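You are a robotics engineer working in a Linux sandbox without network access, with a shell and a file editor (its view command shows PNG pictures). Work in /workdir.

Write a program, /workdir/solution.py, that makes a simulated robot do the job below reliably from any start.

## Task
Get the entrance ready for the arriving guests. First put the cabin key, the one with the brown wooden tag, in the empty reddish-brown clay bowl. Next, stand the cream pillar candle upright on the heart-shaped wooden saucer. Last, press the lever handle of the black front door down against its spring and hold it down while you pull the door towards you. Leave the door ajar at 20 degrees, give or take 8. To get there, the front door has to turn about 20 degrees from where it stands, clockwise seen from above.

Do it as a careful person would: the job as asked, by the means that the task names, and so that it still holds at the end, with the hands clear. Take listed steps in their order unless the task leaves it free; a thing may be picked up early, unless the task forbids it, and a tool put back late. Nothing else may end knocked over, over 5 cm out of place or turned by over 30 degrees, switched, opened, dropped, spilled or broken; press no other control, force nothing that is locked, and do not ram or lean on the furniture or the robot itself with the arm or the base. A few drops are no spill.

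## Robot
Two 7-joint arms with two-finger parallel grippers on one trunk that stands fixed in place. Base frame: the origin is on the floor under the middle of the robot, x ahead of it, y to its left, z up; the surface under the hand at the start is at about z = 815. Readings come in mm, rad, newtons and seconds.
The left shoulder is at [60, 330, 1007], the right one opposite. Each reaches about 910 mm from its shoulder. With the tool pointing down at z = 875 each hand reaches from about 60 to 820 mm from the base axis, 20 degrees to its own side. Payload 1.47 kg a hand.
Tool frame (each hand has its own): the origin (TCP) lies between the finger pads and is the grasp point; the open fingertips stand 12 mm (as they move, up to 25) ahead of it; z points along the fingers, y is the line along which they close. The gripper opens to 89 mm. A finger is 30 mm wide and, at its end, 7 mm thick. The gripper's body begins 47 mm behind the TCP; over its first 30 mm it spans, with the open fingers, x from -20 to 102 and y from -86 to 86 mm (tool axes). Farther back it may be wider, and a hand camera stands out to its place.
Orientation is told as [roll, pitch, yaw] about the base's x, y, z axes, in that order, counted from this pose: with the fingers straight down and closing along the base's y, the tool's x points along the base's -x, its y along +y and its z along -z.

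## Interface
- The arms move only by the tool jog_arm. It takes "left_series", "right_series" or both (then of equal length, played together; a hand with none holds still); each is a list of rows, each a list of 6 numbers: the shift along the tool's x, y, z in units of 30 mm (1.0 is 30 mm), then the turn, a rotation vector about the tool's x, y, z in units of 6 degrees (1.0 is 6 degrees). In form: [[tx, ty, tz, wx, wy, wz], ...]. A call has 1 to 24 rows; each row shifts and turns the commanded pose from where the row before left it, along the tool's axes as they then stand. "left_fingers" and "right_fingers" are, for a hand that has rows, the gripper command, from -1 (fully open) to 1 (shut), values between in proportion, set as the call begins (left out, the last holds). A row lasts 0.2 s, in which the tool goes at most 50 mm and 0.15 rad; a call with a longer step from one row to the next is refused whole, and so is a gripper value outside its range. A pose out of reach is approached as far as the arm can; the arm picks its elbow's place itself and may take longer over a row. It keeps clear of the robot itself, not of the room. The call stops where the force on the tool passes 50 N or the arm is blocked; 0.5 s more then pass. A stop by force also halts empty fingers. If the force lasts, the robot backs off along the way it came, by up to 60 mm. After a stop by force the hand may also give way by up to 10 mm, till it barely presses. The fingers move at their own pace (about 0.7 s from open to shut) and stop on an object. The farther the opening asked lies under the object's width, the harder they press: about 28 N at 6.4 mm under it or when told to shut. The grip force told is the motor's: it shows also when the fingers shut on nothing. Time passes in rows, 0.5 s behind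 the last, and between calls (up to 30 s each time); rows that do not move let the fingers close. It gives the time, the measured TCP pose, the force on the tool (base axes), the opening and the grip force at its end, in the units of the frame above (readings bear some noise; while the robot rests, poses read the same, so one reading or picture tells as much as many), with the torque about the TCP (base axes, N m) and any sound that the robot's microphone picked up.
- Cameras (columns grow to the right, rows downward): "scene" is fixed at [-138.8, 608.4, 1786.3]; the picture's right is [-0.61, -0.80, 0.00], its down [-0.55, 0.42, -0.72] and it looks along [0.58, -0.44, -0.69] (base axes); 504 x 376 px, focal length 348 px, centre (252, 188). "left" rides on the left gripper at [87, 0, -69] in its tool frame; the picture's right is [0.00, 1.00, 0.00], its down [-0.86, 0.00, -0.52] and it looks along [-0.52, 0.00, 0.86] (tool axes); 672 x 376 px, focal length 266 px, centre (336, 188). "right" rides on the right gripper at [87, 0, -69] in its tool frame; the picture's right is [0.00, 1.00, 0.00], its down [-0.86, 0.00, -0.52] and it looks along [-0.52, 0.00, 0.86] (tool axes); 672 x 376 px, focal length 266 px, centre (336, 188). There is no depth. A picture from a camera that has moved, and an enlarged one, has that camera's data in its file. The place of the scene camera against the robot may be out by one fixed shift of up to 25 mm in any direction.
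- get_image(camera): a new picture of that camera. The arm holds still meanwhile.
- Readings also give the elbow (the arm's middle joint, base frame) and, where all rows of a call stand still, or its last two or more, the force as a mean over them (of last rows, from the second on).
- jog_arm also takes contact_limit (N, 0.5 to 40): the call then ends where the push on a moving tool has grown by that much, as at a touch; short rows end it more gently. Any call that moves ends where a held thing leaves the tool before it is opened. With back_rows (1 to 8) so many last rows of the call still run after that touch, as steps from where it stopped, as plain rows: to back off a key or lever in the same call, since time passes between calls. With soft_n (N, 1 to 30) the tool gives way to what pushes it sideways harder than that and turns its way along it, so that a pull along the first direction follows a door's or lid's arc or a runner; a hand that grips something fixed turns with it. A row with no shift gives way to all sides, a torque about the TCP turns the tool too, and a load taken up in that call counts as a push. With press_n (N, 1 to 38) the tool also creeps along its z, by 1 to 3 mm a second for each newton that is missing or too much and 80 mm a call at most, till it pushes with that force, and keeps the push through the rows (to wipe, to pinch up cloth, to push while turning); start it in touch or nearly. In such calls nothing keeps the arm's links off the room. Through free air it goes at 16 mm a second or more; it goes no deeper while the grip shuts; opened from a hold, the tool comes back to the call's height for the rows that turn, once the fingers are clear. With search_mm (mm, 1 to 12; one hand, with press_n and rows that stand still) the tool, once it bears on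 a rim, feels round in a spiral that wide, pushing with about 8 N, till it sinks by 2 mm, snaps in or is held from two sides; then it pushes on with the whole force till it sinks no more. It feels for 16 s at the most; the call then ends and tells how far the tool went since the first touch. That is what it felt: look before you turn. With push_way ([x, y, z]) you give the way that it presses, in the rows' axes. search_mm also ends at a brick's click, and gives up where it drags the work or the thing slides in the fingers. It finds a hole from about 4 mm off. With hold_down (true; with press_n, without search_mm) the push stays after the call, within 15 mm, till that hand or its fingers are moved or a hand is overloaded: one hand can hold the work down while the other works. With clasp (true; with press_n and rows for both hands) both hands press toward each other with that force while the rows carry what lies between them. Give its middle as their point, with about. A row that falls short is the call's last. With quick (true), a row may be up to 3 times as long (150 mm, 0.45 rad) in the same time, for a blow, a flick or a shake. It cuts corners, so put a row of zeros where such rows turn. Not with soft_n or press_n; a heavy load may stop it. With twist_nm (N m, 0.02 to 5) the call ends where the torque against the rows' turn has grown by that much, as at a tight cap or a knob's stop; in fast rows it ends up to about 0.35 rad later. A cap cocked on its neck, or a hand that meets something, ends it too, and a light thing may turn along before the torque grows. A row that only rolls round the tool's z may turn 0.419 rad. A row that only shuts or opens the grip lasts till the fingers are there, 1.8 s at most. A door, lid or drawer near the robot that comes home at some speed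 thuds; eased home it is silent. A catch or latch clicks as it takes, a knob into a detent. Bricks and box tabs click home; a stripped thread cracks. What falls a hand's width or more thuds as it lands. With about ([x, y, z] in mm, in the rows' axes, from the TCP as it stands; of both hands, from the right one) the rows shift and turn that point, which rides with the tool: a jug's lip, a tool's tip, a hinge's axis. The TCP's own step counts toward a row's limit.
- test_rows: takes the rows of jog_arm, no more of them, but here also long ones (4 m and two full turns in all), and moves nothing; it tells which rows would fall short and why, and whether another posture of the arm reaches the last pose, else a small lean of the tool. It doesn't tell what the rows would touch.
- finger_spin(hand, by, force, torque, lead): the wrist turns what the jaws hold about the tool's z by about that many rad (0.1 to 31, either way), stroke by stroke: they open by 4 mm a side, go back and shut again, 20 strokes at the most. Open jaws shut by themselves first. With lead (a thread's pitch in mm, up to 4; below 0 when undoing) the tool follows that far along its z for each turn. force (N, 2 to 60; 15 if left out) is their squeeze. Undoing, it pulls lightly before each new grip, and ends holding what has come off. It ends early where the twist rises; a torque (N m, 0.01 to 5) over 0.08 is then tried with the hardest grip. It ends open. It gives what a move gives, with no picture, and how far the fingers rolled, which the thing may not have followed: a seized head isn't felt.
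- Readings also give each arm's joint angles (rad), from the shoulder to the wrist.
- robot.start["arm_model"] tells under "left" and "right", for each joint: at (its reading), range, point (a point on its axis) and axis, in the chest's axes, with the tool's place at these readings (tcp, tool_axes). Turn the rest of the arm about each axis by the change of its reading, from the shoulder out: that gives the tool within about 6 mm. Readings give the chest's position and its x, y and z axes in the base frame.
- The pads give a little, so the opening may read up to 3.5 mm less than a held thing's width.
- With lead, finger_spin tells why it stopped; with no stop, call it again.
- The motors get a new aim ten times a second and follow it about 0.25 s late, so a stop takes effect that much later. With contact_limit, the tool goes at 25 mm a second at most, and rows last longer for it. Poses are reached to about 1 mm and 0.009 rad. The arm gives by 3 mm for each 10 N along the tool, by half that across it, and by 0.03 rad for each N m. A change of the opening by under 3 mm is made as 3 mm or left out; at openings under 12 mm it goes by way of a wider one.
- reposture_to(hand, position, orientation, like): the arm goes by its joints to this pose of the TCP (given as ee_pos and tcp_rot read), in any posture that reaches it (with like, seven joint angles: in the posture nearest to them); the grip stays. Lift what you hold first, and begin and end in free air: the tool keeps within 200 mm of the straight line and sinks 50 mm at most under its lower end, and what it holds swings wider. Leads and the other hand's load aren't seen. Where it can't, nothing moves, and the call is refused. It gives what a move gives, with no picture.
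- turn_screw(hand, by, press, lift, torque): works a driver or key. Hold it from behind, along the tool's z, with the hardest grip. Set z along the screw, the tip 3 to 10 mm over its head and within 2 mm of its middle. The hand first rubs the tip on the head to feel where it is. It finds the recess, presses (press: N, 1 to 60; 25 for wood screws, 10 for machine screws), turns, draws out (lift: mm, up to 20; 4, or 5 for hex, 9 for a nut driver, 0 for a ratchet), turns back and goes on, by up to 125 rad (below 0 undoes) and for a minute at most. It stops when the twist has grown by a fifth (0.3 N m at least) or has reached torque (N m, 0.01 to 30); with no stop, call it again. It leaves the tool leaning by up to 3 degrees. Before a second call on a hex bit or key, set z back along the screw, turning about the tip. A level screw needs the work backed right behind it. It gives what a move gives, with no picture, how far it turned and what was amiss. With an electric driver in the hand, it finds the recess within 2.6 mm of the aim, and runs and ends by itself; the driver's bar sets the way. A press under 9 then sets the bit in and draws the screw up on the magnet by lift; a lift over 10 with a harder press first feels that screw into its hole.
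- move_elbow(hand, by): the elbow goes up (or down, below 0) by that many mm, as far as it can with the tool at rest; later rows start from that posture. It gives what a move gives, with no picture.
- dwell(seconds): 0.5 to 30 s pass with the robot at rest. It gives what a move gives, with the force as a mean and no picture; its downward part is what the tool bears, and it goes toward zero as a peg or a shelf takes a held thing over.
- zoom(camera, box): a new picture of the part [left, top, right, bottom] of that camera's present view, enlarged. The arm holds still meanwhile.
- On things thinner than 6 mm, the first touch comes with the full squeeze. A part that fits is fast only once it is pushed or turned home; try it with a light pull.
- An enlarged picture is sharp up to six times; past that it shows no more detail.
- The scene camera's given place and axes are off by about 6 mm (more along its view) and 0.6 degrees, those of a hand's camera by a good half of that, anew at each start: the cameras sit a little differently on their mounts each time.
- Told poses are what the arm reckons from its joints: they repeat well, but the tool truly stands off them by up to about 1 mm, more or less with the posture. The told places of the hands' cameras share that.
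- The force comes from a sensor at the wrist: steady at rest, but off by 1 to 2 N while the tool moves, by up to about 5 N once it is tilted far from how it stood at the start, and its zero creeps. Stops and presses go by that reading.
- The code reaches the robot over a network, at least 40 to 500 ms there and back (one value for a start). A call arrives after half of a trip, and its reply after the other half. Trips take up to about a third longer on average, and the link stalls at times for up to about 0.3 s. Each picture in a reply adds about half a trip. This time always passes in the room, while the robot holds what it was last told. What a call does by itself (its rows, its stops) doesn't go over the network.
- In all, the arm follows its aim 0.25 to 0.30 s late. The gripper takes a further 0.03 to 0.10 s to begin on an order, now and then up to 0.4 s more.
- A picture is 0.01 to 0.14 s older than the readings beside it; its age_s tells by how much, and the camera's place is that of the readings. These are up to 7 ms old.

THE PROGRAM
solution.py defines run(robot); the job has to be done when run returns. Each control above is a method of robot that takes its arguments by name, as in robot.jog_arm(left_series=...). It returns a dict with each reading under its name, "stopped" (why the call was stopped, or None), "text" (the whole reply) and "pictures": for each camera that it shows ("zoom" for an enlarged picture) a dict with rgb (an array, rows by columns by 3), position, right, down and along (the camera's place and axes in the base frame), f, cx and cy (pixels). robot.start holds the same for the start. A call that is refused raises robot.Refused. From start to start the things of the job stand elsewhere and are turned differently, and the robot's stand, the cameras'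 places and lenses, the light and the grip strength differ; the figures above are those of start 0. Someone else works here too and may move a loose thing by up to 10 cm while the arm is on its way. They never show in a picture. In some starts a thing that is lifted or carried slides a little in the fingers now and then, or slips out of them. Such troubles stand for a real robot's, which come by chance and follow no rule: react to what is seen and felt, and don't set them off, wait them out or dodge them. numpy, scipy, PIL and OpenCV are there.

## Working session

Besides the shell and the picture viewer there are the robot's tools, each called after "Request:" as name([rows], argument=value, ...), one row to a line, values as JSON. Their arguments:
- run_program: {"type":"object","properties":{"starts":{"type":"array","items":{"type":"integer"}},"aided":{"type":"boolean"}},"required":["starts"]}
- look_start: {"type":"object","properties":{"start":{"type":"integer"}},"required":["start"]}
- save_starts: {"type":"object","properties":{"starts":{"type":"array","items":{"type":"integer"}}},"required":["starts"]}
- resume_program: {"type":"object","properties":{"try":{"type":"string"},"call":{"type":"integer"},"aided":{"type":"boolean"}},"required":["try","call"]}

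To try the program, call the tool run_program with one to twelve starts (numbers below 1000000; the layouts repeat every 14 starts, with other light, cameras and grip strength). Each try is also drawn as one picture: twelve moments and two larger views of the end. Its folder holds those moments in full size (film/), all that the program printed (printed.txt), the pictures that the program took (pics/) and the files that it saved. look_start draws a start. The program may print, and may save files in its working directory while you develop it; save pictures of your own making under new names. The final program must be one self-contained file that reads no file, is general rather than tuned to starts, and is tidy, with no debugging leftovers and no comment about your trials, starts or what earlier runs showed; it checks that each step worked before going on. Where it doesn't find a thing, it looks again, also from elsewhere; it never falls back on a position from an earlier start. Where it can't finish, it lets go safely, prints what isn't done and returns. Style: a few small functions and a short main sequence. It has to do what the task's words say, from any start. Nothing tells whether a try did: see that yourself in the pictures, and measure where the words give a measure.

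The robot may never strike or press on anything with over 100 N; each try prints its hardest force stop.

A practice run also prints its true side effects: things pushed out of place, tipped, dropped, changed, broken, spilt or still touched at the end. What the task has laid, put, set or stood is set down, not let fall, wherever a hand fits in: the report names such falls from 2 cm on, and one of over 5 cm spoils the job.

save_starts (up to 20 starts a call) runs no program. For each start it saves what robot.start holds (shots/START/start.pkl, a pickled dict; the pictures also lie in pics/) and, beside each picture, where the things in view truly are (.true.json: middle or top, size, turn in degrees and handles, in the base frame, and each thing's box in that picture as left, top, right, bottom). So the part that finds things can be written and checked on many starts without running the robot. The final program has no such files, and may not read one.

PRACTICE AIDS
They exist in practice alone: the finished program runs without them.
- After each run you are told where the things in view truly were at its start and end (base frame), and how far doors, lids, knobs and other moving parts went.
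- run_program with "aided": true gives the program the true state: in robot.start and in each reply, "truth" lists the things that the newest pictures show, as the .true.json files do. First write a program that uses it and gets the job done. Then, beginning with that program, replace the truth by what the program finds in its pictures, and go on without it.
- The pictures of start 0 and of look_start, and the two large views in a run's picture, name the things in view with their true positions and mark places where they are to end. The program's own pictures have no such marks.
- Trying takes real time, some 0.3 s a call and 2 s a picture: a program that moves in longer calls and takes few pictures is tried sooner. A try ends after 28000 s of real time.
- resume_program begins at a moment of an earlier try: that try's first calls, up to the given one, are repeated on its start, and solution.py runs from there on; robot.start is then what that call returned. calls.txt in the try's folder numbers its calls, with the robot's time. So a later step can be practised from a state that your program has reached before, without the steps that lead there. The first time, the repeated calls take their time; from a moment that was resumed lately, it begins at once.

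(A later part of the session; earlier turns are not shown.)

View /tmp/m.png

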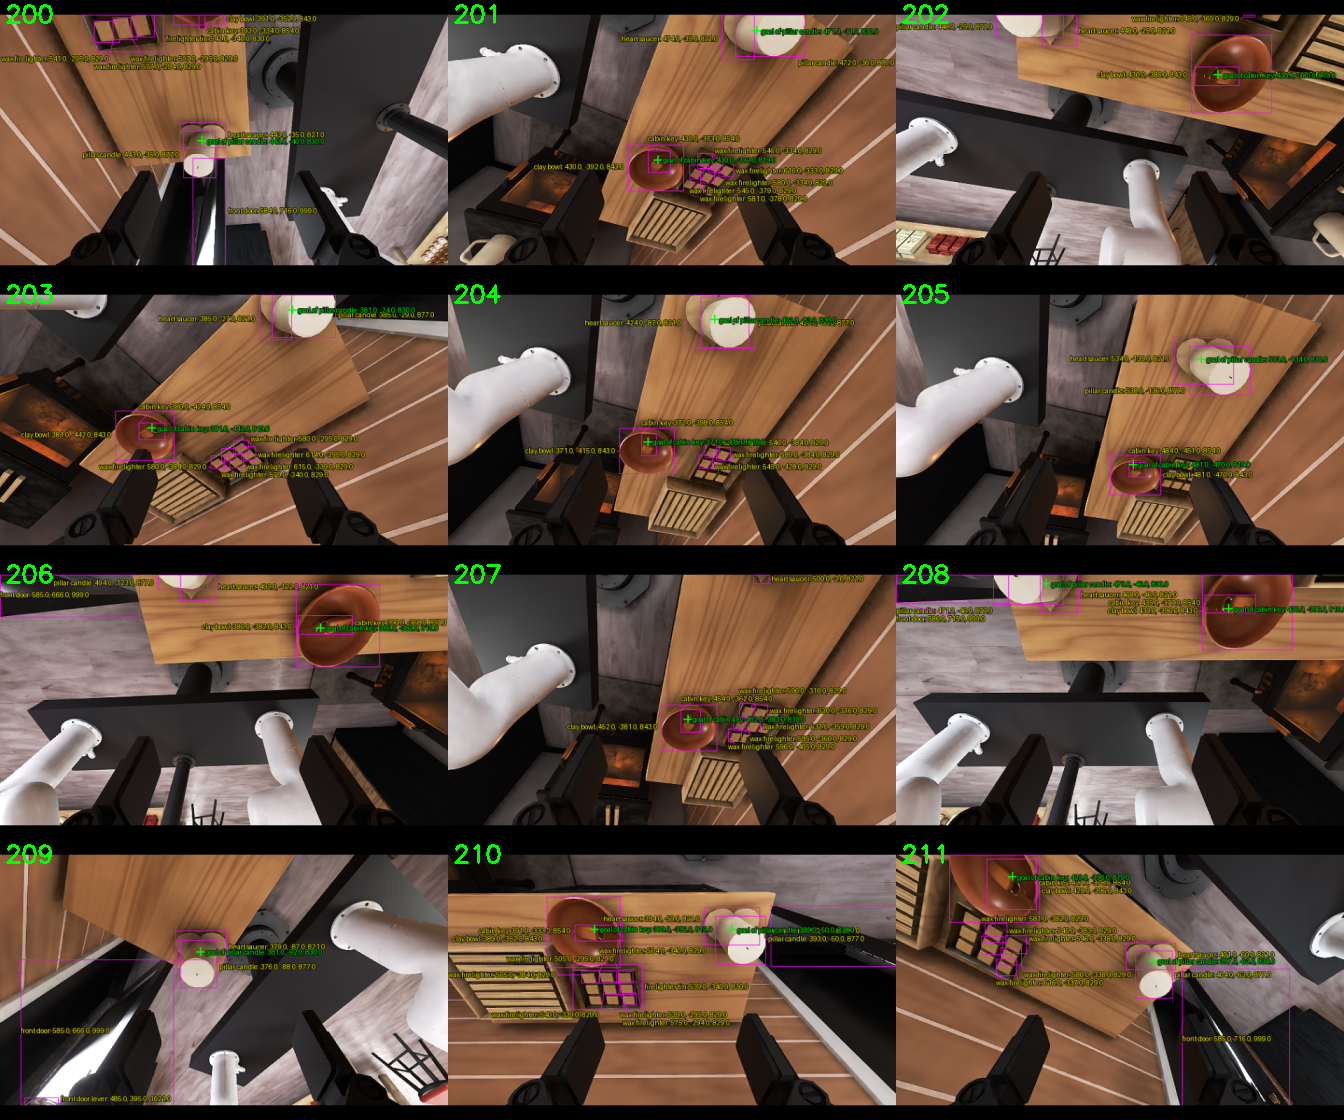

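```bash
cd /workdir; ls runs | tail -5; cmp solution.py runs/023_start200/solution.py && echo same; wc -l solution.py; cat solution.py | sed -n 1,360p
```

```text
023_start207
023_start208
023_start209
023_start210
023_start211
same
698 solution.py
"""Key into the bowl, candle onto the saucer, front door ajar.

The right hand works at the table, the left hand at the door, each guided by its own camera.
Lengths are in mm, angles in degrees, places in the base frame.
"""
import contextlib
import itertools
from collections import Counter, namedtuple

import cv2
import numpy as np
from scipy.spatial.transform import Rotation

TABLE = 815.0
BOWL_RADIUS, BOWL_HEIGHT, SAUCER_HEIGHT, CANDLE_RADIUS, CANDLE_HEIGHT = 68.0, 56.0, 12.0, 32.0, 100.0
WIDTHS = {"key": (9, 34), "candle": (58, 70), "fallen candle": (58, 70), "lever": (11, 23)}     # when gripped
OPEN = 89.0                      # widest opening of the fingers
HOVER = TABLE + 150              # open fingers pass over the wick, the wrist under the wine shelf
SHELF_X = 460.0                  # farther out than this the hand may not rise above HOVER
LIFT = 45.0                      # clears the saucer even if the candle slides down in the fingers
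CANDLE_GRIP = 88.0               # above its foot; any lower and the palm meets the wick
LOOKOUTS = [((370, -180, 1145), 0), ((410, -50, 1120), 0), ((410, -310, 1120), 0), ((400, -180, 1140), -180)]
THINGS = ("candle", "bowl", "saucer", "key")
KEY_TILT = 20.0                  # the key is too long to lie flat in the bowl

# The door's frame has its origin at the lever's spindle, x into the leaf and y towards the hinge.
HINGE, PANE_CORNER, LEVER_GRIP = np.array([(-4.0, 720, 0), (15, 60, 14), (-58, 80, 1)])
LEVER_HEIGHT, LEVER_TRAVEL = 1020.0, 42.0
AJAR = 20.0

UP = np.array([0.0, 0.0, 1.0])
FINGERS_DOWN = np.diag([-1.0, 1.0, -1.0])
Place = namedtuple("Place", "xy z yaw")


class Failed(Exception):
    """An attempt at a step has not worked."""


def require(condition, complaint):
    if not condition:
        raise Failed(complaint)


def rot(axis, degrees):
    return Rotation.from_euler(axis, degrees, degrees=True).as_matrix()


def heading(degrees):
    return rot("z", degrees)[:2, 0]


def at(xy, z):
    return np.array([xy[0], xy[1], z], float)


def distance(a, b):
    return float(np.linalg.norm(np.subtract(a, b)))


def wrap(degrees):
    return (degrees + 180) % 360 - 180


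def grid(*ranges):
    return np.stack(np.meshgrid(*ranges, indexing="ij"), axis=-1).reshape(-1, len(ranges))


# ---------------------------------------------------------------- moving

class Hand:
    """One arm, moved by poses (position, tool axes) in the base frame."""

    def __init__(self, robot, side):
        self.robot, self.side, self.reply = robot, side, robot.start
        self.taken_at = None     # where the thing in the fingers was picked up
        self.missed = Counter()  # how often its camera has missed each thing from close by

    def read(self, name):
        return np.array(self.reply[f"{self.side}_{name}"], float)

    def pose(self):
        turn = Rotation.from_euler("xyz", self.read("tcp_rot")).as_matrix()
        return self.read("ee_pos"), turn @ FINGERS_DOWN

    def holds(self, name):
        least, most = WIDTHS[name]
        return least < self.read("grip_width") < most and self.read("gripper_force") > 5

    def jog(self, rows, opening=None, **options):
        """Play the rows; return why they were stopped, if they were."""
        if opening is not None:
            options[f"{self.side}_fingers"] = float(np.clip(1 - 2 * opening / OPEN, -1, 1))
        for first in range(0, len(rows), 24):
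            options[f"{self.side}_series"] = np.array(rows[first:first + 24]).tolist()
            self.reply = self.robot.jog_arm(**options)
            if self.reply["stopped"]:
                break
        return self.reply["stopped"]

    def follow(self, poses, step=35.0, **options):
        """Go from the first of the poses through the others, at most `step` a row."""
        rows = []
        for (here, axes), (there, new_axes) in zip(poses, poses[1:]):
            turn = Rotation.from_matrix(axes.T @ new_axes).as_rotvec(degrees=True)
            count = int(max(distance(here, there) / step, np.linalg.norm(turn) / 7)) + 1
            for _ in range(count):
                rows.append(np.r_[axes.T @ (there - here) / 30, turn / 6] / count)
                axes = axes @ Rotation.from_rotvec(turn / count, degrees=True).as_matrix()
        return self.jog(rows, **options)

    def move(self, position, axes=None, **options):
        here = self.pose()
        return self.follow([here, (np.array(position, float), here[1] if axes is None else axes)], **options)

    def to_height(self, z, step=15, **options):
        return self.move(at(self.pose()[0], z), step=step, **options)

    def draw_back(self, length):
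        position, axes = self.pose()
        self.move(position - length * axes[:, 2], step=15)

    def grip(self, opening, **options):
        self.jog(np.zeros((5, 6)), opening=opening, **options)


def upright(yaw, lean=0.0):
    """Tool axes with the fingers down, turned by yaw and leaning away from the camera's side."""
    return rot("z", yaw) @ FINGERS_DOWN @ rot("y", lean)


def wrist_yaw(hand):
    """The tool's yaw, unwrapped over the range of the last joint."""
    axes, joints = hand.pose()[1], np.degrees(hand.read("joint angles"))
    rough = joints[0] + joints[2] - joints[6] - 180
    return rough + wrap(np.degrees(np.arctan2(-axes[0, 1], axes[1, 1])) - rough)


def reachable_yaw(hand, xy, yaw):
    """The count of this yaw that the last joint reaches at xy, the nearer one if there are two."""
    out = np.subtract(xy, hand.robot.start["arm_model"][hand.side]["point"][0][:2])
    middle = np.degrees(np.arctan2(out[1], out[0])) - 180
    nearest = wrist_yaw(hand) + wrap(yaw - wrist_yaw(hand))
    return nearest if abs(nearest - middle) < 188 else middle + wrap(yaw - middle)


def travel(hand, goal, yaw, lean=0.0, height=HOVER, **options):
    """Cross the table upright, no lower than `height` and clear of the shelf; lean only at the goal."""
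    here, axes = hand.pose()
    yaws = wrist_yaw(hand), reachable_yaw(hand, goal[:2], yaw)
    poses = [(here, axes)]
    if distance(here[:2], goal[:2]) > 15 or abs(yaws[1] - yaws[0]) > 15:
        count = int(max(distance(here, goal) / 30, abs(yaws[1] - yaws[0]) / 6.5)) + 2
        for point, turn in zip(np.linspace(here, goal, count), np.linspace(*yaws, count)):
            ceiling = HOVER + 3 * max(0.0, SHELF_X - point[0]) + 0.5 * np.clip(SHELF_X + 30 - point[0], 0, 40)
            poses.append((at(point, min(max(point[2], height), ceiling)), upright(turn)))
    stopped = hand.follow(poses + [(goal, upright(yaw, lean))] * 2, **options)
    require(not stopped, f"the hand was stopped on its way ({stopped})")


# ---------------------------------------------------------------- what the things look like

def outline(corners, z=None, normal=UP):
    """Evenly spread points on a line that runs anticlockwise round the normal, each with its way outward."""
    corners = np.array(corners if z is None else [at(corner, z) for corner in corners], float)
    along = np.r_[0, np.cumsum(np.linalg.norm(np.diff(corners, axis=0), axis=1))]
    marks = np.linspace(0, along[-1], min(int(along[-1] / 4) + 2, 90))
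    path = np.column_stack([np.interp(marks, along, c) for c in corners.T])
    outward = np.cross(np.diff(path, axis=0), normal)
    return np.hstack([(path[1:] + path[:-1]) / 2, outward / np.linalg.norm(outward, axis=1, keepdims=True)])


def arc(radius, first=0, last=360, x=0.0):
    return [radius * heading(a) + (x, 0) for a in np.linspace(first, last, 25)]


def mirrored(half):
    return half + [(x, -y) for x, y in half[::-1]] + half[:1]


def candle_outline():
    """As seen from up on the +x side: the top's rim, the near half of the foot and both sides."""
    sides = [np.r_[CANDLE_RADIUS * heading(a), z, heading(a), 0] for a in (72, -72) for z in range(16, 96, 8)]
    return np.vstack([outline(arc(CANDLE_RADIUS), CANDLE_HEIGHT), outline(arc(CANDLE_RADIUS, -72, 72), 0), sides])


# Colours are (log R/G, log G/B, log G). A look is a colour, how far it may be off, the way in which it
# differs from its surroundings, the depths behind an edge at which it is checked, how mottled it may be
# and how much of the table's colour it takes on in the shade.
Look = namedtuple("Look", "colour spread step depths grain browning", defaults=[None, None, 1.0, (0.2, 0.15, 0)])
TAG_WOOD = Look((0.60, 0.62, 4.5), (0.17, 0.28, 0.9), (1, 0.4, 0.1), (2.2, 8))
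BRASS = Look((0.50, 0.90, 3.9), (0.25, 0.36, 0.9), (0, 0.5, -0.25), (2.2, 3))
CLAY = Look((0.72, 0.53, 4.0), (0.32, 0.35, 1.5), (1, 0, 0), (3.5, 12, 30))
WAX = Look((0.13, 0.17, 5.1), (0.17, 0.17, 1.5), (-0.5, -0.5, 0.3), (4.5, 10, 18))
PALE_WOOD = Look((0.22, 0.32, 4.95), (0.15, 0.18, 1.3), (-0.9, -0.45, 0.25), (2.5, 6, 10, 14, 19, 24), 0.12,
                 (0.17, 0.06, 0))
GLASS = Look((0.03, 0.06, 5.1), (0.2, 0.2, 0.7), (0, 0, 0.25), (4, 12, 30))
CHROME = Look((0.15, 0.12, 4.9), (0.5, 0.5, 1.1), (0, 0, 0.25), (4.5, 8))
TABLE_TOP = Look((0.37, 0.44, 4.7), (0.18, 0.2, 0.8))

HEART = [(47, 0.1), (37, 8), (24, 25), (11, 42), (-1, 53), (-15, 58), (-30, 56), (-41, 48), (-47, 36),
         (-48, 22), (-45, 9), (-39, 0.1)]
FALLEN = [(end * CANDLE_HEIGHT / 2, end * y, CANDLE_RADIUS + z)
          for end in (1, -1) for y, z in arc(CANDLE_RADIUS, 180, 0)]
LEVER = [(-58, 20, 8), (-58, 120, 8), (-58, 120, -8), (-58, 20, -8)]
PARTS = {
    "key": [(outline(mirrored([(29, 13), (-29, 13)]), 12), TAG_WOOD),
            (outline([(91, 3.5)] + arc(10.5, 20, 340, x=56) + [(91, -3.5)], 2), BRASS)],
    "bowl": [(outline(arc(BOWL_RADIUS), BOWL_HEIGHT), CLAY)],
    "candle": [(candle_outline(), WAX)],
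    "fallen candle": [(outline(FALLEN + FALLEN[:1]), WAX)],
    "saucer": [(outline(mirrored(HEART), SAUCER_HEIGHT), PALE_WOOD)],
    "door": [(outline([PANE_CORNER + (0, 220, 0), PANE_CORNER], normal=(-1, 0, 0)), GLASS),
             (outline([PANE_CORNER, PANE_CORNER + (0, 0, 110)], normal=(-1, 0, 0)), GLASS),
             (outline(LEVER, normal=(-1, 0, 0)), CHROME)],
}
FOUND = {"candle": 0.5, "fallen candle": 0.5, "bowl": 0.42, "saucer": 0.46, "key": 0.33, "door": 0.6}     # least scores


# ---------------------------------------------------------------- finding them

class View:
    """A new picture from a hand's camera, in which places of the base frame can be looked up."""

    def __init__(self, hand):
        picture = hand.robot.get_image(camera=hand.side)["pictures"][hand.side]
        self.eye, self.focal = np.array(picture["position"]), picture["f"]
        self.axes = np.column_stack([picture["right"], picture["down"], picture["along"]])
        self.centre = np.array([picture["cx"], picture["cy"]]) - 0.5
        red, green, blue = cv2.split(np.log(cv2.GaussianBlur(np.float32(picture["rgb"]), (0, 0), 0.7) + 6))
        self.colours = np.dstack([red - green, green - blue, green])
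        position, axes = hand.pose()
        half = hand.read("grip_width") / 2
        finger = np.array([(x, half + y, z) for x in (-18, 18) for y, z in ((-3, 25), (10, 25), (-3, -47), (35, -47))])
        for side in (-1, 1):
            self.hide(position + finger * (1, side, 1) @ axes.T)
        if hand.holds("candle"):
            self.hide_candle(position, position[2] - CANDLE_HEIGHT + 10)
        if hand.side == "right":
            self.lessen_cast()
        self.missed = hand.missed

    def lessen_cast(self):
        """Take out most of the camera's colour cast, as the table top shows it."""
        table = self.colour(grid(np.arange(340, 600, 10), np.arange(-420, 0, 10), [TABLE])[None])[0]
        table = table[likeness(table, TABLE_TOP) > 0.3]
        if len(table) > 40:
            self.colours[..., :2] -= 0.6 * np.median(table - TABLE_TOP.colour, axis=0)[:2]

    def pixels(self, points):
        seen = (points - self.eye) @ self.axes
        return np.float32(self.centre + self.focal * seen[..., :2] / np.maximum(seen[..., 2:], 1))

    def colour(self, points):
        """The colours at rows and columns of places; NaN where they are out of sight."""
        return cv2.remap(self.colours, self.pixels(points), None, cv2.INTER_LINEAR, borderValue=(np.nan,) * 3)

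    def hide(self, points):
        hull = cv2.convexHull(self.pixels(points).astype(np.int32))
        self.colours[cv2.fillConvexPoly(np.zeros(self.colours.shape[:2], np.uint8), hull, 1) > 0] = np.nan

    def hide_candle(self, xy, foot):
        rims = [at(rim, z) for rim in arc(CANDLE_RADIUS + 6) for z in (0, CANDLE_HEIGHT + 3)]
        self.hide(at(xy, foot) + rims)


def likeness(colour, look):
    off = colour - np.float32(look.colour)
    off += off[..., 2:] * np.float32(look.browning)
    return np.exp(-np.sum((off / np.float32(look.spread)) ** 2, axis=-1) ** 2)


def match(views, name, poses, slack=1.0, every=1):
    """For each pose (x, y, z, yaw), from 0 to 1, how well the thing's edges and colours show there."""
    scores = []
    for view, (edge, look) in itertools.product(views, PARTS[name]):
        yaws = np.radians(poses[:, 3])
        if name == "candle":
            yaws = np.arctan2(view.eye[1] - poses[:, 1], view.eye[0] - poses[:, 0])
        turns = Rotation.from_rotvec(-yaws[:, None] * UP).as_matrix()
        points, outward = np.hsplit(edge[::every], 2)
        gap = slack * look.depths[0]
        outside, inside, *deeper = (view.colour(poses[:, None, :3] + (points - depth * outward) @ turns)
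                                    for depth in (-gap, gap, *look.depths[1:]))
        step = np.maximum((inside - outside) @ look.step, 0) ** 2
        step += (inside - outside) ** 2 @ (0.5, 0.5, 0.05) * (1 - likeness(outside, TABLE_TOP))
        body = np.nan_to_num(likeness(np.array(deeper), look), nan=0.8).prod(axis=0) ** (1 / len(deeper))
        mottling = np.nan_to_num(np.var(deeper, axis=0)[..., 2]) / look.grain ** 2
        good = step / (step + 0.006) * likeness(inside, look) * body / (1 + mottling)
        scores.append(np.nansum(good, axis=1) / np.maximum(np.isfinite(good).sum(axis=1), 0.7 * len(points)))
    return np.prod(scores, axis=0) ** (1 / len(scores))


def search(views, name, near, reach):
    """The best place within reach (x, y, z, yaw) of `near`, and its score: first on a grid, then ever finer."""
    coarse = 1.5 if name in ("saucer", "fallen candle") else 1
    centre, steps = np.r_[near], coarse * np.array([5, 5, 6, 2 if name == "door" else 10])
    *ranges, yaws = (middle + np.arange(-(r // s), r // s + 1) * s for middle, r, s in zip(centre, reach, steps))
    spots = grid(*ranges)
    if name == "key":
        spots = spots[np.argsort(-likeness(views[0].colour(spots[None] + 12 * UP)[0], TAG_WOOD))[:1500]]
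    batches = [np.c_[spots, np.full(len(spots), yaw)] for yaw in yaws]
    scores = np.concatenate([match(views, name, batch, 1.5 * coarse, every=4) for batch in batches])
    poses, random = np.vstack(batches)[np.argsort(-scores)[:60]], np.random.default_rng(0)
    for size in (0.5, 0.4, 0.25, 0.15, 0.1, 0.1):
        poses = random.choice(poses, 300) + size * steps * random.normal(size=(300, 4))
        poses = np.clip(poses, centre - reach, centre + reach)
        poses = poses[np.argsort(-match(views, name, poses) - match(views, name, poses, 0.5))[:15]]
    return Place(poses[0, :2], *poses[0, 2:]), match(views, name, poses[:1])[0]


def search_table(views, name):
    turn = {"key": 180, "saucer": 180, "fallen candle": 90}.get(name, 0)
    return search(views, name, Place((470, -220), TABLE, 0), (200, 360, 0, turn))


def faint_score(view, name, rival=0.0):
    """The score that will do where a thing was last seen; less if it shows poorly from close by."""
    return max(0.6 * FOUND[name], rival - 0.1) * 0.75 ** min(view.missed[name], 3)


def find(view, name, last=None):
    """The place of a loose thing, or None."""
    place, score = search_table([view], name)
    if last:
        same, faint = search([view], name, last, (15, 15, 0, 10))
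        if faint > faint_score(view, name, score):
            return same
    return place if score > FOUND[name] else None


def still_there(view, name, place):
    return search([view], name, place, (7, 7, 0, 5))[1] > faint_score(view, name)


def key_shows_in(view, bowl):
    inside = np.array([[at(bowl.xy + spot, TABLE + 40) for spot in arc(r, r * 7, r * 7 + 360)] for r in range(2, 52)])
    return np.mean(likeness(view.colour(inside), BRASS) > 0.5) > 0.006


def wick_contrast(view, fallen):
    """How much a thin dark line stands out at that end of the fallen candle to which its yaw points."""
    lines = grid(np.arange(-12, 12.5, 0.5), np.arange(51.0, 60), [CANDLE_RADIUS])[:, [1, 0, 2]]
    light = view.colour((at(fallen.xy, TABLE) + lines @ rot("z", -fallen.yaw)).reshape(49, 9, 3))[..., 2]
    return np.nan_to_num(np.minimum(light[:-10], light[10:]) - light[5:-5]).mean(axis=1).max()


# ---------------------------------------------------------------- at the table

def look_from(hand, spot, yaw):
    travel(hand, np.array(spot, float), yaw, opening=OPEN)
    return View(hand)


def things_in(view, scene):
    """The places of the things that show; the key's is None when it lies in the bowl."""
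    seen = {}
    for name in THINGS:
        place = find(view, name, scene.get(name))
        if place:
```

```bash
cd /workdir; cat solution.py | sed -n 361,720p
```

```text
            seen[name] = place
            if name == "candle":
                view.hide_candle(place.xy, place.z)
    if "bowl" in seen and key_shows_in(view, seen["bowl"]):
        seen["key"] = None
    return seen


def survey(hand, scene, *wanted):
    """Look over the table, from one side after another, until the wanted things are in the scene afresh."""
    seen = {}
    for lookout in LOOKOUTS:
        seen.update(things_in(look_from(hand, *lookout), scene))
        scene.update(seen)
        missing = [name for name in THINGS if name not in (seen if name in wanted else scene)]
        if not missing:
            return
    raise Failed("cannot see the " + " or the ".join(missing))


def require_sight(hand, name, seen):
    hand.missed[name] += not seen
    require(seen, f"the {name} is not seen where it should be")


def come_down_on(hand, scene, name, go_above, lowest, **options):
    """Hover until the thing is seen to lie still, then go down to a touch or to `lowest` over its foot."""
    been_down = False
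    for leeway in range(6, 22, 2):     # two looks at a thing that lies still may differ, too
        go_above(scene[name])
        before = scene.pop(name)
        seen = find(View(hand), name, before)
        require_sight(hand, name, seen)
        scene[name] = seen
        if distance(seen.xy, before.xy) > leeway:
            been_down = False
            continue
        go_above(seen)
        height = hand.pose()[0][2]
        hand.to_height(seen.z + lowest, contact_limit=3, **options)
        if been_down or still_there(View(hand), name, seen):     # if in doubt, the view from above decides
            return
        been_down = True
        hand.to_height(height)
    raise Failed(f"the {name} does not lie still")


def pick_up(hand, scene, name, go_above, height, opening):
    come_down_on(hand, scene, name, go_above, height, opening=opening)
    require(hand.pose()[0][2] < scene[name].z + height + 14, f"something is in the way of the {name}")
    hand.grip(0)
    hand.taken_at = hand.pose()[0], wrist_yaw(hand)
    require(hand.holds(name), f"missed the {name}")
    hand.to_height(TABLE + height + LIFT, step=10)
    require(hand.holds(name), f"the {name} slipped out")


def let_go(hand):
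    """Open the fingers and draw them back clear of the things."""
    hand.grip(min(OPEN, max(1.45 * hand.read("grip_width"), 40)))
    hand.taken_at = None
    hand.draw_back(max(HOVER - hand.pose()[0][2], 0))


def put_back(hand):
    """After a failed attempt: set down what is still held where it came from, and let go."""
    if hand.taken_at and (hand.holds("key") or hand.holds("candle")):
        position, yaw = hand.taken_at
        if distance(position, hand.pose()[0]) > 5:
            travel(hand, position + LIFT * UP, yaw, step=20)
            hand.to_height(position[2] - 3, contact_limit=3)
    let_go(hand)


def room_for_hand(key, candle_xy):
    """The gap between the candle and the hand (body, knuckles, camera, motor) when that is down at the key."""
    offset = (candle_xy - key.xy) @ rot("z", key.yaw)[:2, :2] - (6, 0)
    boxes = [((-24, -50), (24, 50)), ((-6, -70), (6, 70)), ((0, -14), (105, 14)), ((-57, -25), (0, 25))]
    return min(distance(offset, np.clip(offset, *box)) for box in boxes) - CANDLE_RADIUS


def free_spot(hand, scene):
    """The nearest bare patch of the table where the candle is out of the way."""
    candle, patch = scene["candle"].xy, np.array(arc(20) + arc(44))
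    spots = [spot for spot in candle + sorted(grid(*[np.arange(-200, 201, 10.0)] * 2), key=np.linalg.norm)
             if room_for_hand(scene["key"], spot) > 22 and spot[0] < SHELF_X + 90
             and distance(spot, scene["bowl"].xy) > 118 and distance(spot, scene["saucer"].xy) > 105]
    for lookout in LOOKOUTS:
        view = look_from(hand, *lookout)
        for spot in spots:
            bare = likeness(view.colour(np.array([[at(spot + p, TABLE) for p in patch]]))[0], TABLE_TOP) > 0.3
            if np.all(bare | (np.linalg.norm(spot + patch - candle, axis=1) < 46)):
                return spot
    raise Failed("the candle is in the way of the key and there is no room for it elsewhere")


def pick_up_candle(hand, scene, yaw):
    if distance(scene["candle"].xy, scene["saucer"].xy) < 45:
        scene["candle"] = scene["candle"]._replace(z=TABLE + SAUCER_HEIGHT)
    pick_up(hand, scene, "candle", lambda candle: travel(hand, at(candle.xy, HOVER), yaw, opening=OPEN),
            CANDLE_GRIP, OPEN)


def carry_candle(hand, scene, xy):
    """Low over the table, unless the bowl is in the way."""
    way = np.linspace(hand.pose()[0][:2], xy, 20)
    over_bowl = min(distance(point, scene["bowl"].xy) for point in way) < BOWL_RADIUS + CANDLE_RADIUS + 4
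    height = HOVER if over_bowl else TABLE + CANDLE_GRIP + LIFT
    hand.follow([hand.pose()] + [(at(point, height), hand.pose()[1]) for point in way[[0, -1, -1]]], step=15)
    require(hand.holds("candle"), "the candle slipped out")


def set_candle_aside(hand, scene):
    spot = free_spot(hand, scene)
    pick_up_candle(hand, scene, wrist_yaw(hand))
    carry_candle(hand, scene, spot)
    hand.to_height(TABLE + CANDLE_GRIP - 4, contact_limit=3)
    let_go(hand)


def put_key_in_bowl(hand, scene):
    def above_key(key):
        require(room_for_hand(key, scene["candle"].xy) > 7, "the candle is in the way of the key")
        travel(hand, at(key.xy + 6 * heading(key.yaw), HOVER), key.yaw - 180, opening=OPEN)

    def above_bowl(bowl):
        travel(hand, at(bowl.xy + 22 * heading(-90), TABLE + 108), -90, KEY_TILT, height=HOVER + 20, step=25)
        require(hand.holds("key"), "the key slipped out")

    survey(hand, scene, "key", "bowl", "candle")
    if scene["key"] is None:
        return
    if room_for_hand(scene["key"], scene["candle"].xy) < 10:
        set_candle_aside(hand, scene)
        survey(hand, scene, "key", "candle")
    pick_up(hand, scene, "key", above_key, 27, 44)
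    come_down_on(hand, scene, "bowl", above_bowl, 40)
    let_go(hand)
    require(key_shows_in(View(hand), scene["bowl"]), "the key is not in the bowl")


def stand_candle_on_saucer(hand, scene):
    survey(hand, scene, "candle")
    pick_up_candle(hand, scene, scene["saucer"].yaw)     # at this yaw the heart's lobes show beside the candle
    come_down_on(hand, scene, "saucer", lambda saucer: carry_candle(hand, scene, saucer.xy), CANDLE_GRIP + 4)
    let_go(hand)
    view, saucer = View(hand), scene["saucer"]
    candle = find(view, "candle", saucer._replace(z=TABLE + SAUCER_HEIGHT))
    require_sight(hand, "candle", candle)
    require(distance(candle.xy, saucer.xy) < 14, "the candle does not stand in the saucer's middle")
    view.hide_candle(candle.xy, candle.z)
    require_sight(hand, "saucer", still_there(view, "saucer", saucer))
    travel(hand, np.array(LOOKOUTS[0][0], float), wrist_yaw(hand))


def pick_up_fallen_candle(hand, scene, fallen):
    """Look at both of its ends, then take it by the middle with the wick on the camera's side."""
    def above(candle, towards_end=5):
        travel(hand, at(candle.xy + towards_end * heading(candle.yaw), HOVER), candle.yaw - 180, opening=OPEN)

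    def wick_shows(candle):
        above(candle, 25)
        return wick_contrast(View(hand), candle)

    scene["fallen candle"] = max(fallen, fallen._replace(yaw=fallen.yaw + 180), key=wick_shows)
    pick_up(hand, scene, "fallen candle", above, CANDLE_RADIUS + 3, OPEN)


def tip_candle_up(hand, bowl, saucer):
    """Lay the candle between bowl and saucer, grip it near its top at a slant and swing it up over its foot."""
    yaw = np.degrees(np.arctan2(*(bowl.xy - saucer.xy)[::-1]))
    middle, top = ((bowl.xy + saucer.xy) / 2 - shift * heading(yaw) for shift in (10, 30))
    travel(hand, at(middle, TABLE + 80), yaw, height=TABLE + 98, step=20)
    hand.to_height(TABLE + 30, contact_limit=3)
    require(hand.holds("candle") and hand.pose()[0][2] < TABLE + 50, "cannot lay the candle down")
    hand.grip(OPEN)
    swing = [(at(top, TABLE + heading(tip) @ (35, 80)), upright(yaw, tip - 30)) for tip in range(0, 91, 5)]
    hand.move(*swing[0])
    hand.grip(0)
    require(not hand.follow(swing) and hand.holds("candle"), "cannot swing the candle up")
    hand.to_height(TABLE + 60, contact_limit=3)
    let_go(hand)


def clear_up(hand, scene):
    """After a failed attempt at the table: empty the hand, and stand the candle up if it has fallen over."""
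    put_back(hand)
    views = [look_from(hand, *lookout) for lookout in LOOKOUTS[2::-1]]
    fallen, score = search_table(views, "fallen candle")
    if score > max(FOUND["fallen candle"], search_table(views, "candle")[1]):
        print("The candle has fallen over.")
        scene.update(things_in(views[-1], scene))
        require("bowl" in scene and "saucer" in scene, "cannot see where to stand the candle up")
        try:
            pick_up_fallen_candle(hand, scene, fallen)
            tip_candle_up(hand, scene["bowl"], scene["saucer"])
        finally:
            put_back(hand)


# ---------------------------------------------------------------- at the door

def door_axes(yaw, pressed=0.0):
    """Tool axes for the lever: slanting down at the door, the camera on the hinge's side."""
    return rot("z", yaw) @ rot("x", -pressed) @ rot("y", -35) @ upright(-90)


def on_lever(door, pressed=0.0):
    spindle = at(door.xy, door.z)
    return spindle + rot("z", door.yaw) @ rot("x", -pressed) @ LEVER_GRIP, door_axes(door.yaw, pressed)


def swung(door, angle):
    """The door's place once it has turned clockwise by the angle."""
    shift = (rot("z", door.yaw) - rot("z", door.yaw - angle)) @ HINGE
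    return Place(door.xy + shift[:2], door.z, door.yaw - angle)


def eased(first, last, count):
    return first + (last - first) * (1 - np.cos(np.linspace(0, np.pi, count))) / 2


def face_door(hand):
    """Take the left hand away from the table, in a posture from which it can work the lever."""
    orientation = Rotation.from_matrix(door_axes(35) @ FINGERS_DOWN).as_euler("xyz").tolist()
    hand.reply = hand.robot.reposture_to(hand=hand.side, position=[400, 350, 1150], orientation=orientation,
                                         like=[0, -0.8, 0, 2.4, 0, 1, 1.9])
    require(not hand.reply["stopped"], "the left arm was stopped on its way")


def find_door(hand):
    """The place of the shut door, from two pictures of its lever and the corner of its pane."""
    views = []
    for spot, yaw in (((400, 350, 1150), 35), ((410, 580, 1150), 0), ((440, 400, 1190), 20), ((440, 620, 1120), -10)):
        hand.move(spot, door_axes(yaw), opening=30)
        views.append(View(hand))
        if len(views) > 1:
            rough, _ = search(views[-2:], "door", Place((730, 380), LEVER_HEIGHT, 0), (100, 120, 6, 2))
            door, score = search(views[-2:], "door", rough, (20, 15, 18, 6))
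            if score > FOUND["door"]:
                return door
    raise Failed("cannot see the door's lever")


def door_angle(hand, shut):
    """How far the door is seen to stand open, looked at from farther off if need be."""
    angles = np.arange(-2, 45, 0.5)
    for _ in range(3):
        view = View(hand)
        scores = match([view], "door", np.array([np.r_[swung(shut, angle)] for angle in angles]), 2.0)
        if search([view], "door", swung(shut, angles[scores.argmax()]), (15, 15, 6, 3))[1] > 0.4:
            return angles[scores.argmax()]
        hand.draw_back(40)
    raise Failed("cannot see how far the door is open")


def grip_lever(hand, door):
    """Shut the fingers on the lever, giving way to it; return the door's place as felt."""
    position, axes = on_lever(door)
    hand.move(position - 90 * axes[:, 2], axes, opening=55)
    require(not hand.move(position, contact_limit=8), "something is in the way of the lever")
    hand.grip(0, soft_n=3)
    require(hand.holds("lever"), "missed the lever")
    give = hand.pose()[0] - position
    return Place(door.xy + give[:2], door.z + give[2], door.yaw)


def felt_angles(hand, door):
    """How far the hand on the lever has pressed it, and how far it has swung the door."""
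    position = hand.pose()[0]
    pressed = np.degrees(np.arcsin(np.clip((on_lever(door)[0][2] - position[2]) / LEVER_GRIP[1], 0, 1)))
    return pressed, min(np.arange(-45, 45, 0.2), key=lambda a: distance(on_lever(swung(door, a), pressed)[0], position))


def turn_door(hand, door, angle):
    """Press the lever down, swing the door by the angle, ease the lever up again and let go."""
    door = grip_lever(hand, door)
    stopped = hand.follow([hand.pose()] + [on_lever(door, pressed) for pressed in eased(0, LEVER_TRAVEL, 14)])
    stopped = stopped or hand.move(*on_lever(door, LEVER_TRAVEL), step=3)     # makes up for the give of the arm
    if not stopped and hand.holds("lever") and felt_angles(hand, door)[0] > 0.75 * LEVER_TRAVEL:
        hand.follow([on_lever(swung(door, turned), LEVER_TRAVEL) for turned in eased(0, angle, 24)])
    pressed, turned = felt_angles(hand, door)
    ease_lever_up(hand, swung(door, turned), pressed)
    leave_lever(hand)


def ease_lever_up(hand, door, pressed):
    """A lever that has slipped off the pads rides up loosely between the fingers."""
    if not hand.holds("lever"):
        hand.grip(30)
    hand.follow([hand.pose()] + [on_lever(door, up) for up in eased(pressed, 4, 14)])
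    if hand.holds("lever"):
        hand.move(*on_lever(door), step=0.5)
    else:
        print("The lever slipped in the fingers.")


def leave_lever(hand):
    if hand.pose()[0][2] < LEVER_HEIGHT + 70:
        hand.grip(55)
        hand.draw_back(130)


def set_door_ajar(hand, scene):
    angle = door_angle(hand, scene["door"]) if "door" in scene else 0.0
    if angle < 2:
        scene["door"], angle = find_door(hand), 0.0
    if abs(angle - AJAR) > 4:
        turn_door(hand, swung(scene["door"], angle), AJAR - angle)
        angle = door_angle(hand, scene["door"])
        require(abs(angle - AJAR) <= 4, f"the door stands open by {angle:.0f} degrees")


# ---------------------------------------------------------------- the job

def succeeds(robot, step, recover, attempts):
    for _ in range(attempts):
        try:
            step()
            return True
        except (Failed, robot.Refused) as trouble:
            print("Attempt given up:", trouble)
            with contextlib.suppress(Failed, robot.Refused):
                recover()
    return False


def run(robot):
    right, left, scene = Hand(robot, "right"), Hand(robot, "left"), {}
    steps = [("left arm out of the way", lambda: face_door(left), lambda: None, 2),
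             ("key in the bowl", lambda: put_key_in_bowl(right, scene), lambda: clear_up(right, scene), 10),
             ("candle on the saucer", lambda: stand_candle_on_saucer(right, scene), lambda: clear_up(right, scene), 10),
             ("door ajar", lambda: set_door_ajar(left, scene), lambda: leave_lever(left), 4)]
    for done, (_, *step) in enumerate(steps):
        if not succeeds(robot, *step):
            print("Not done:", ", ".join(name for name, *_ in steps[done:]))
            return
    print("The key is in the bowl, the candle on the saucer and the door ajar.")
```

```bash
cd /workdir; ls runs | tail -3; cmp solution.py runs/023_start200/solution.py && echo same
```

```text
023_start209
023_start210
023_start211
same
```

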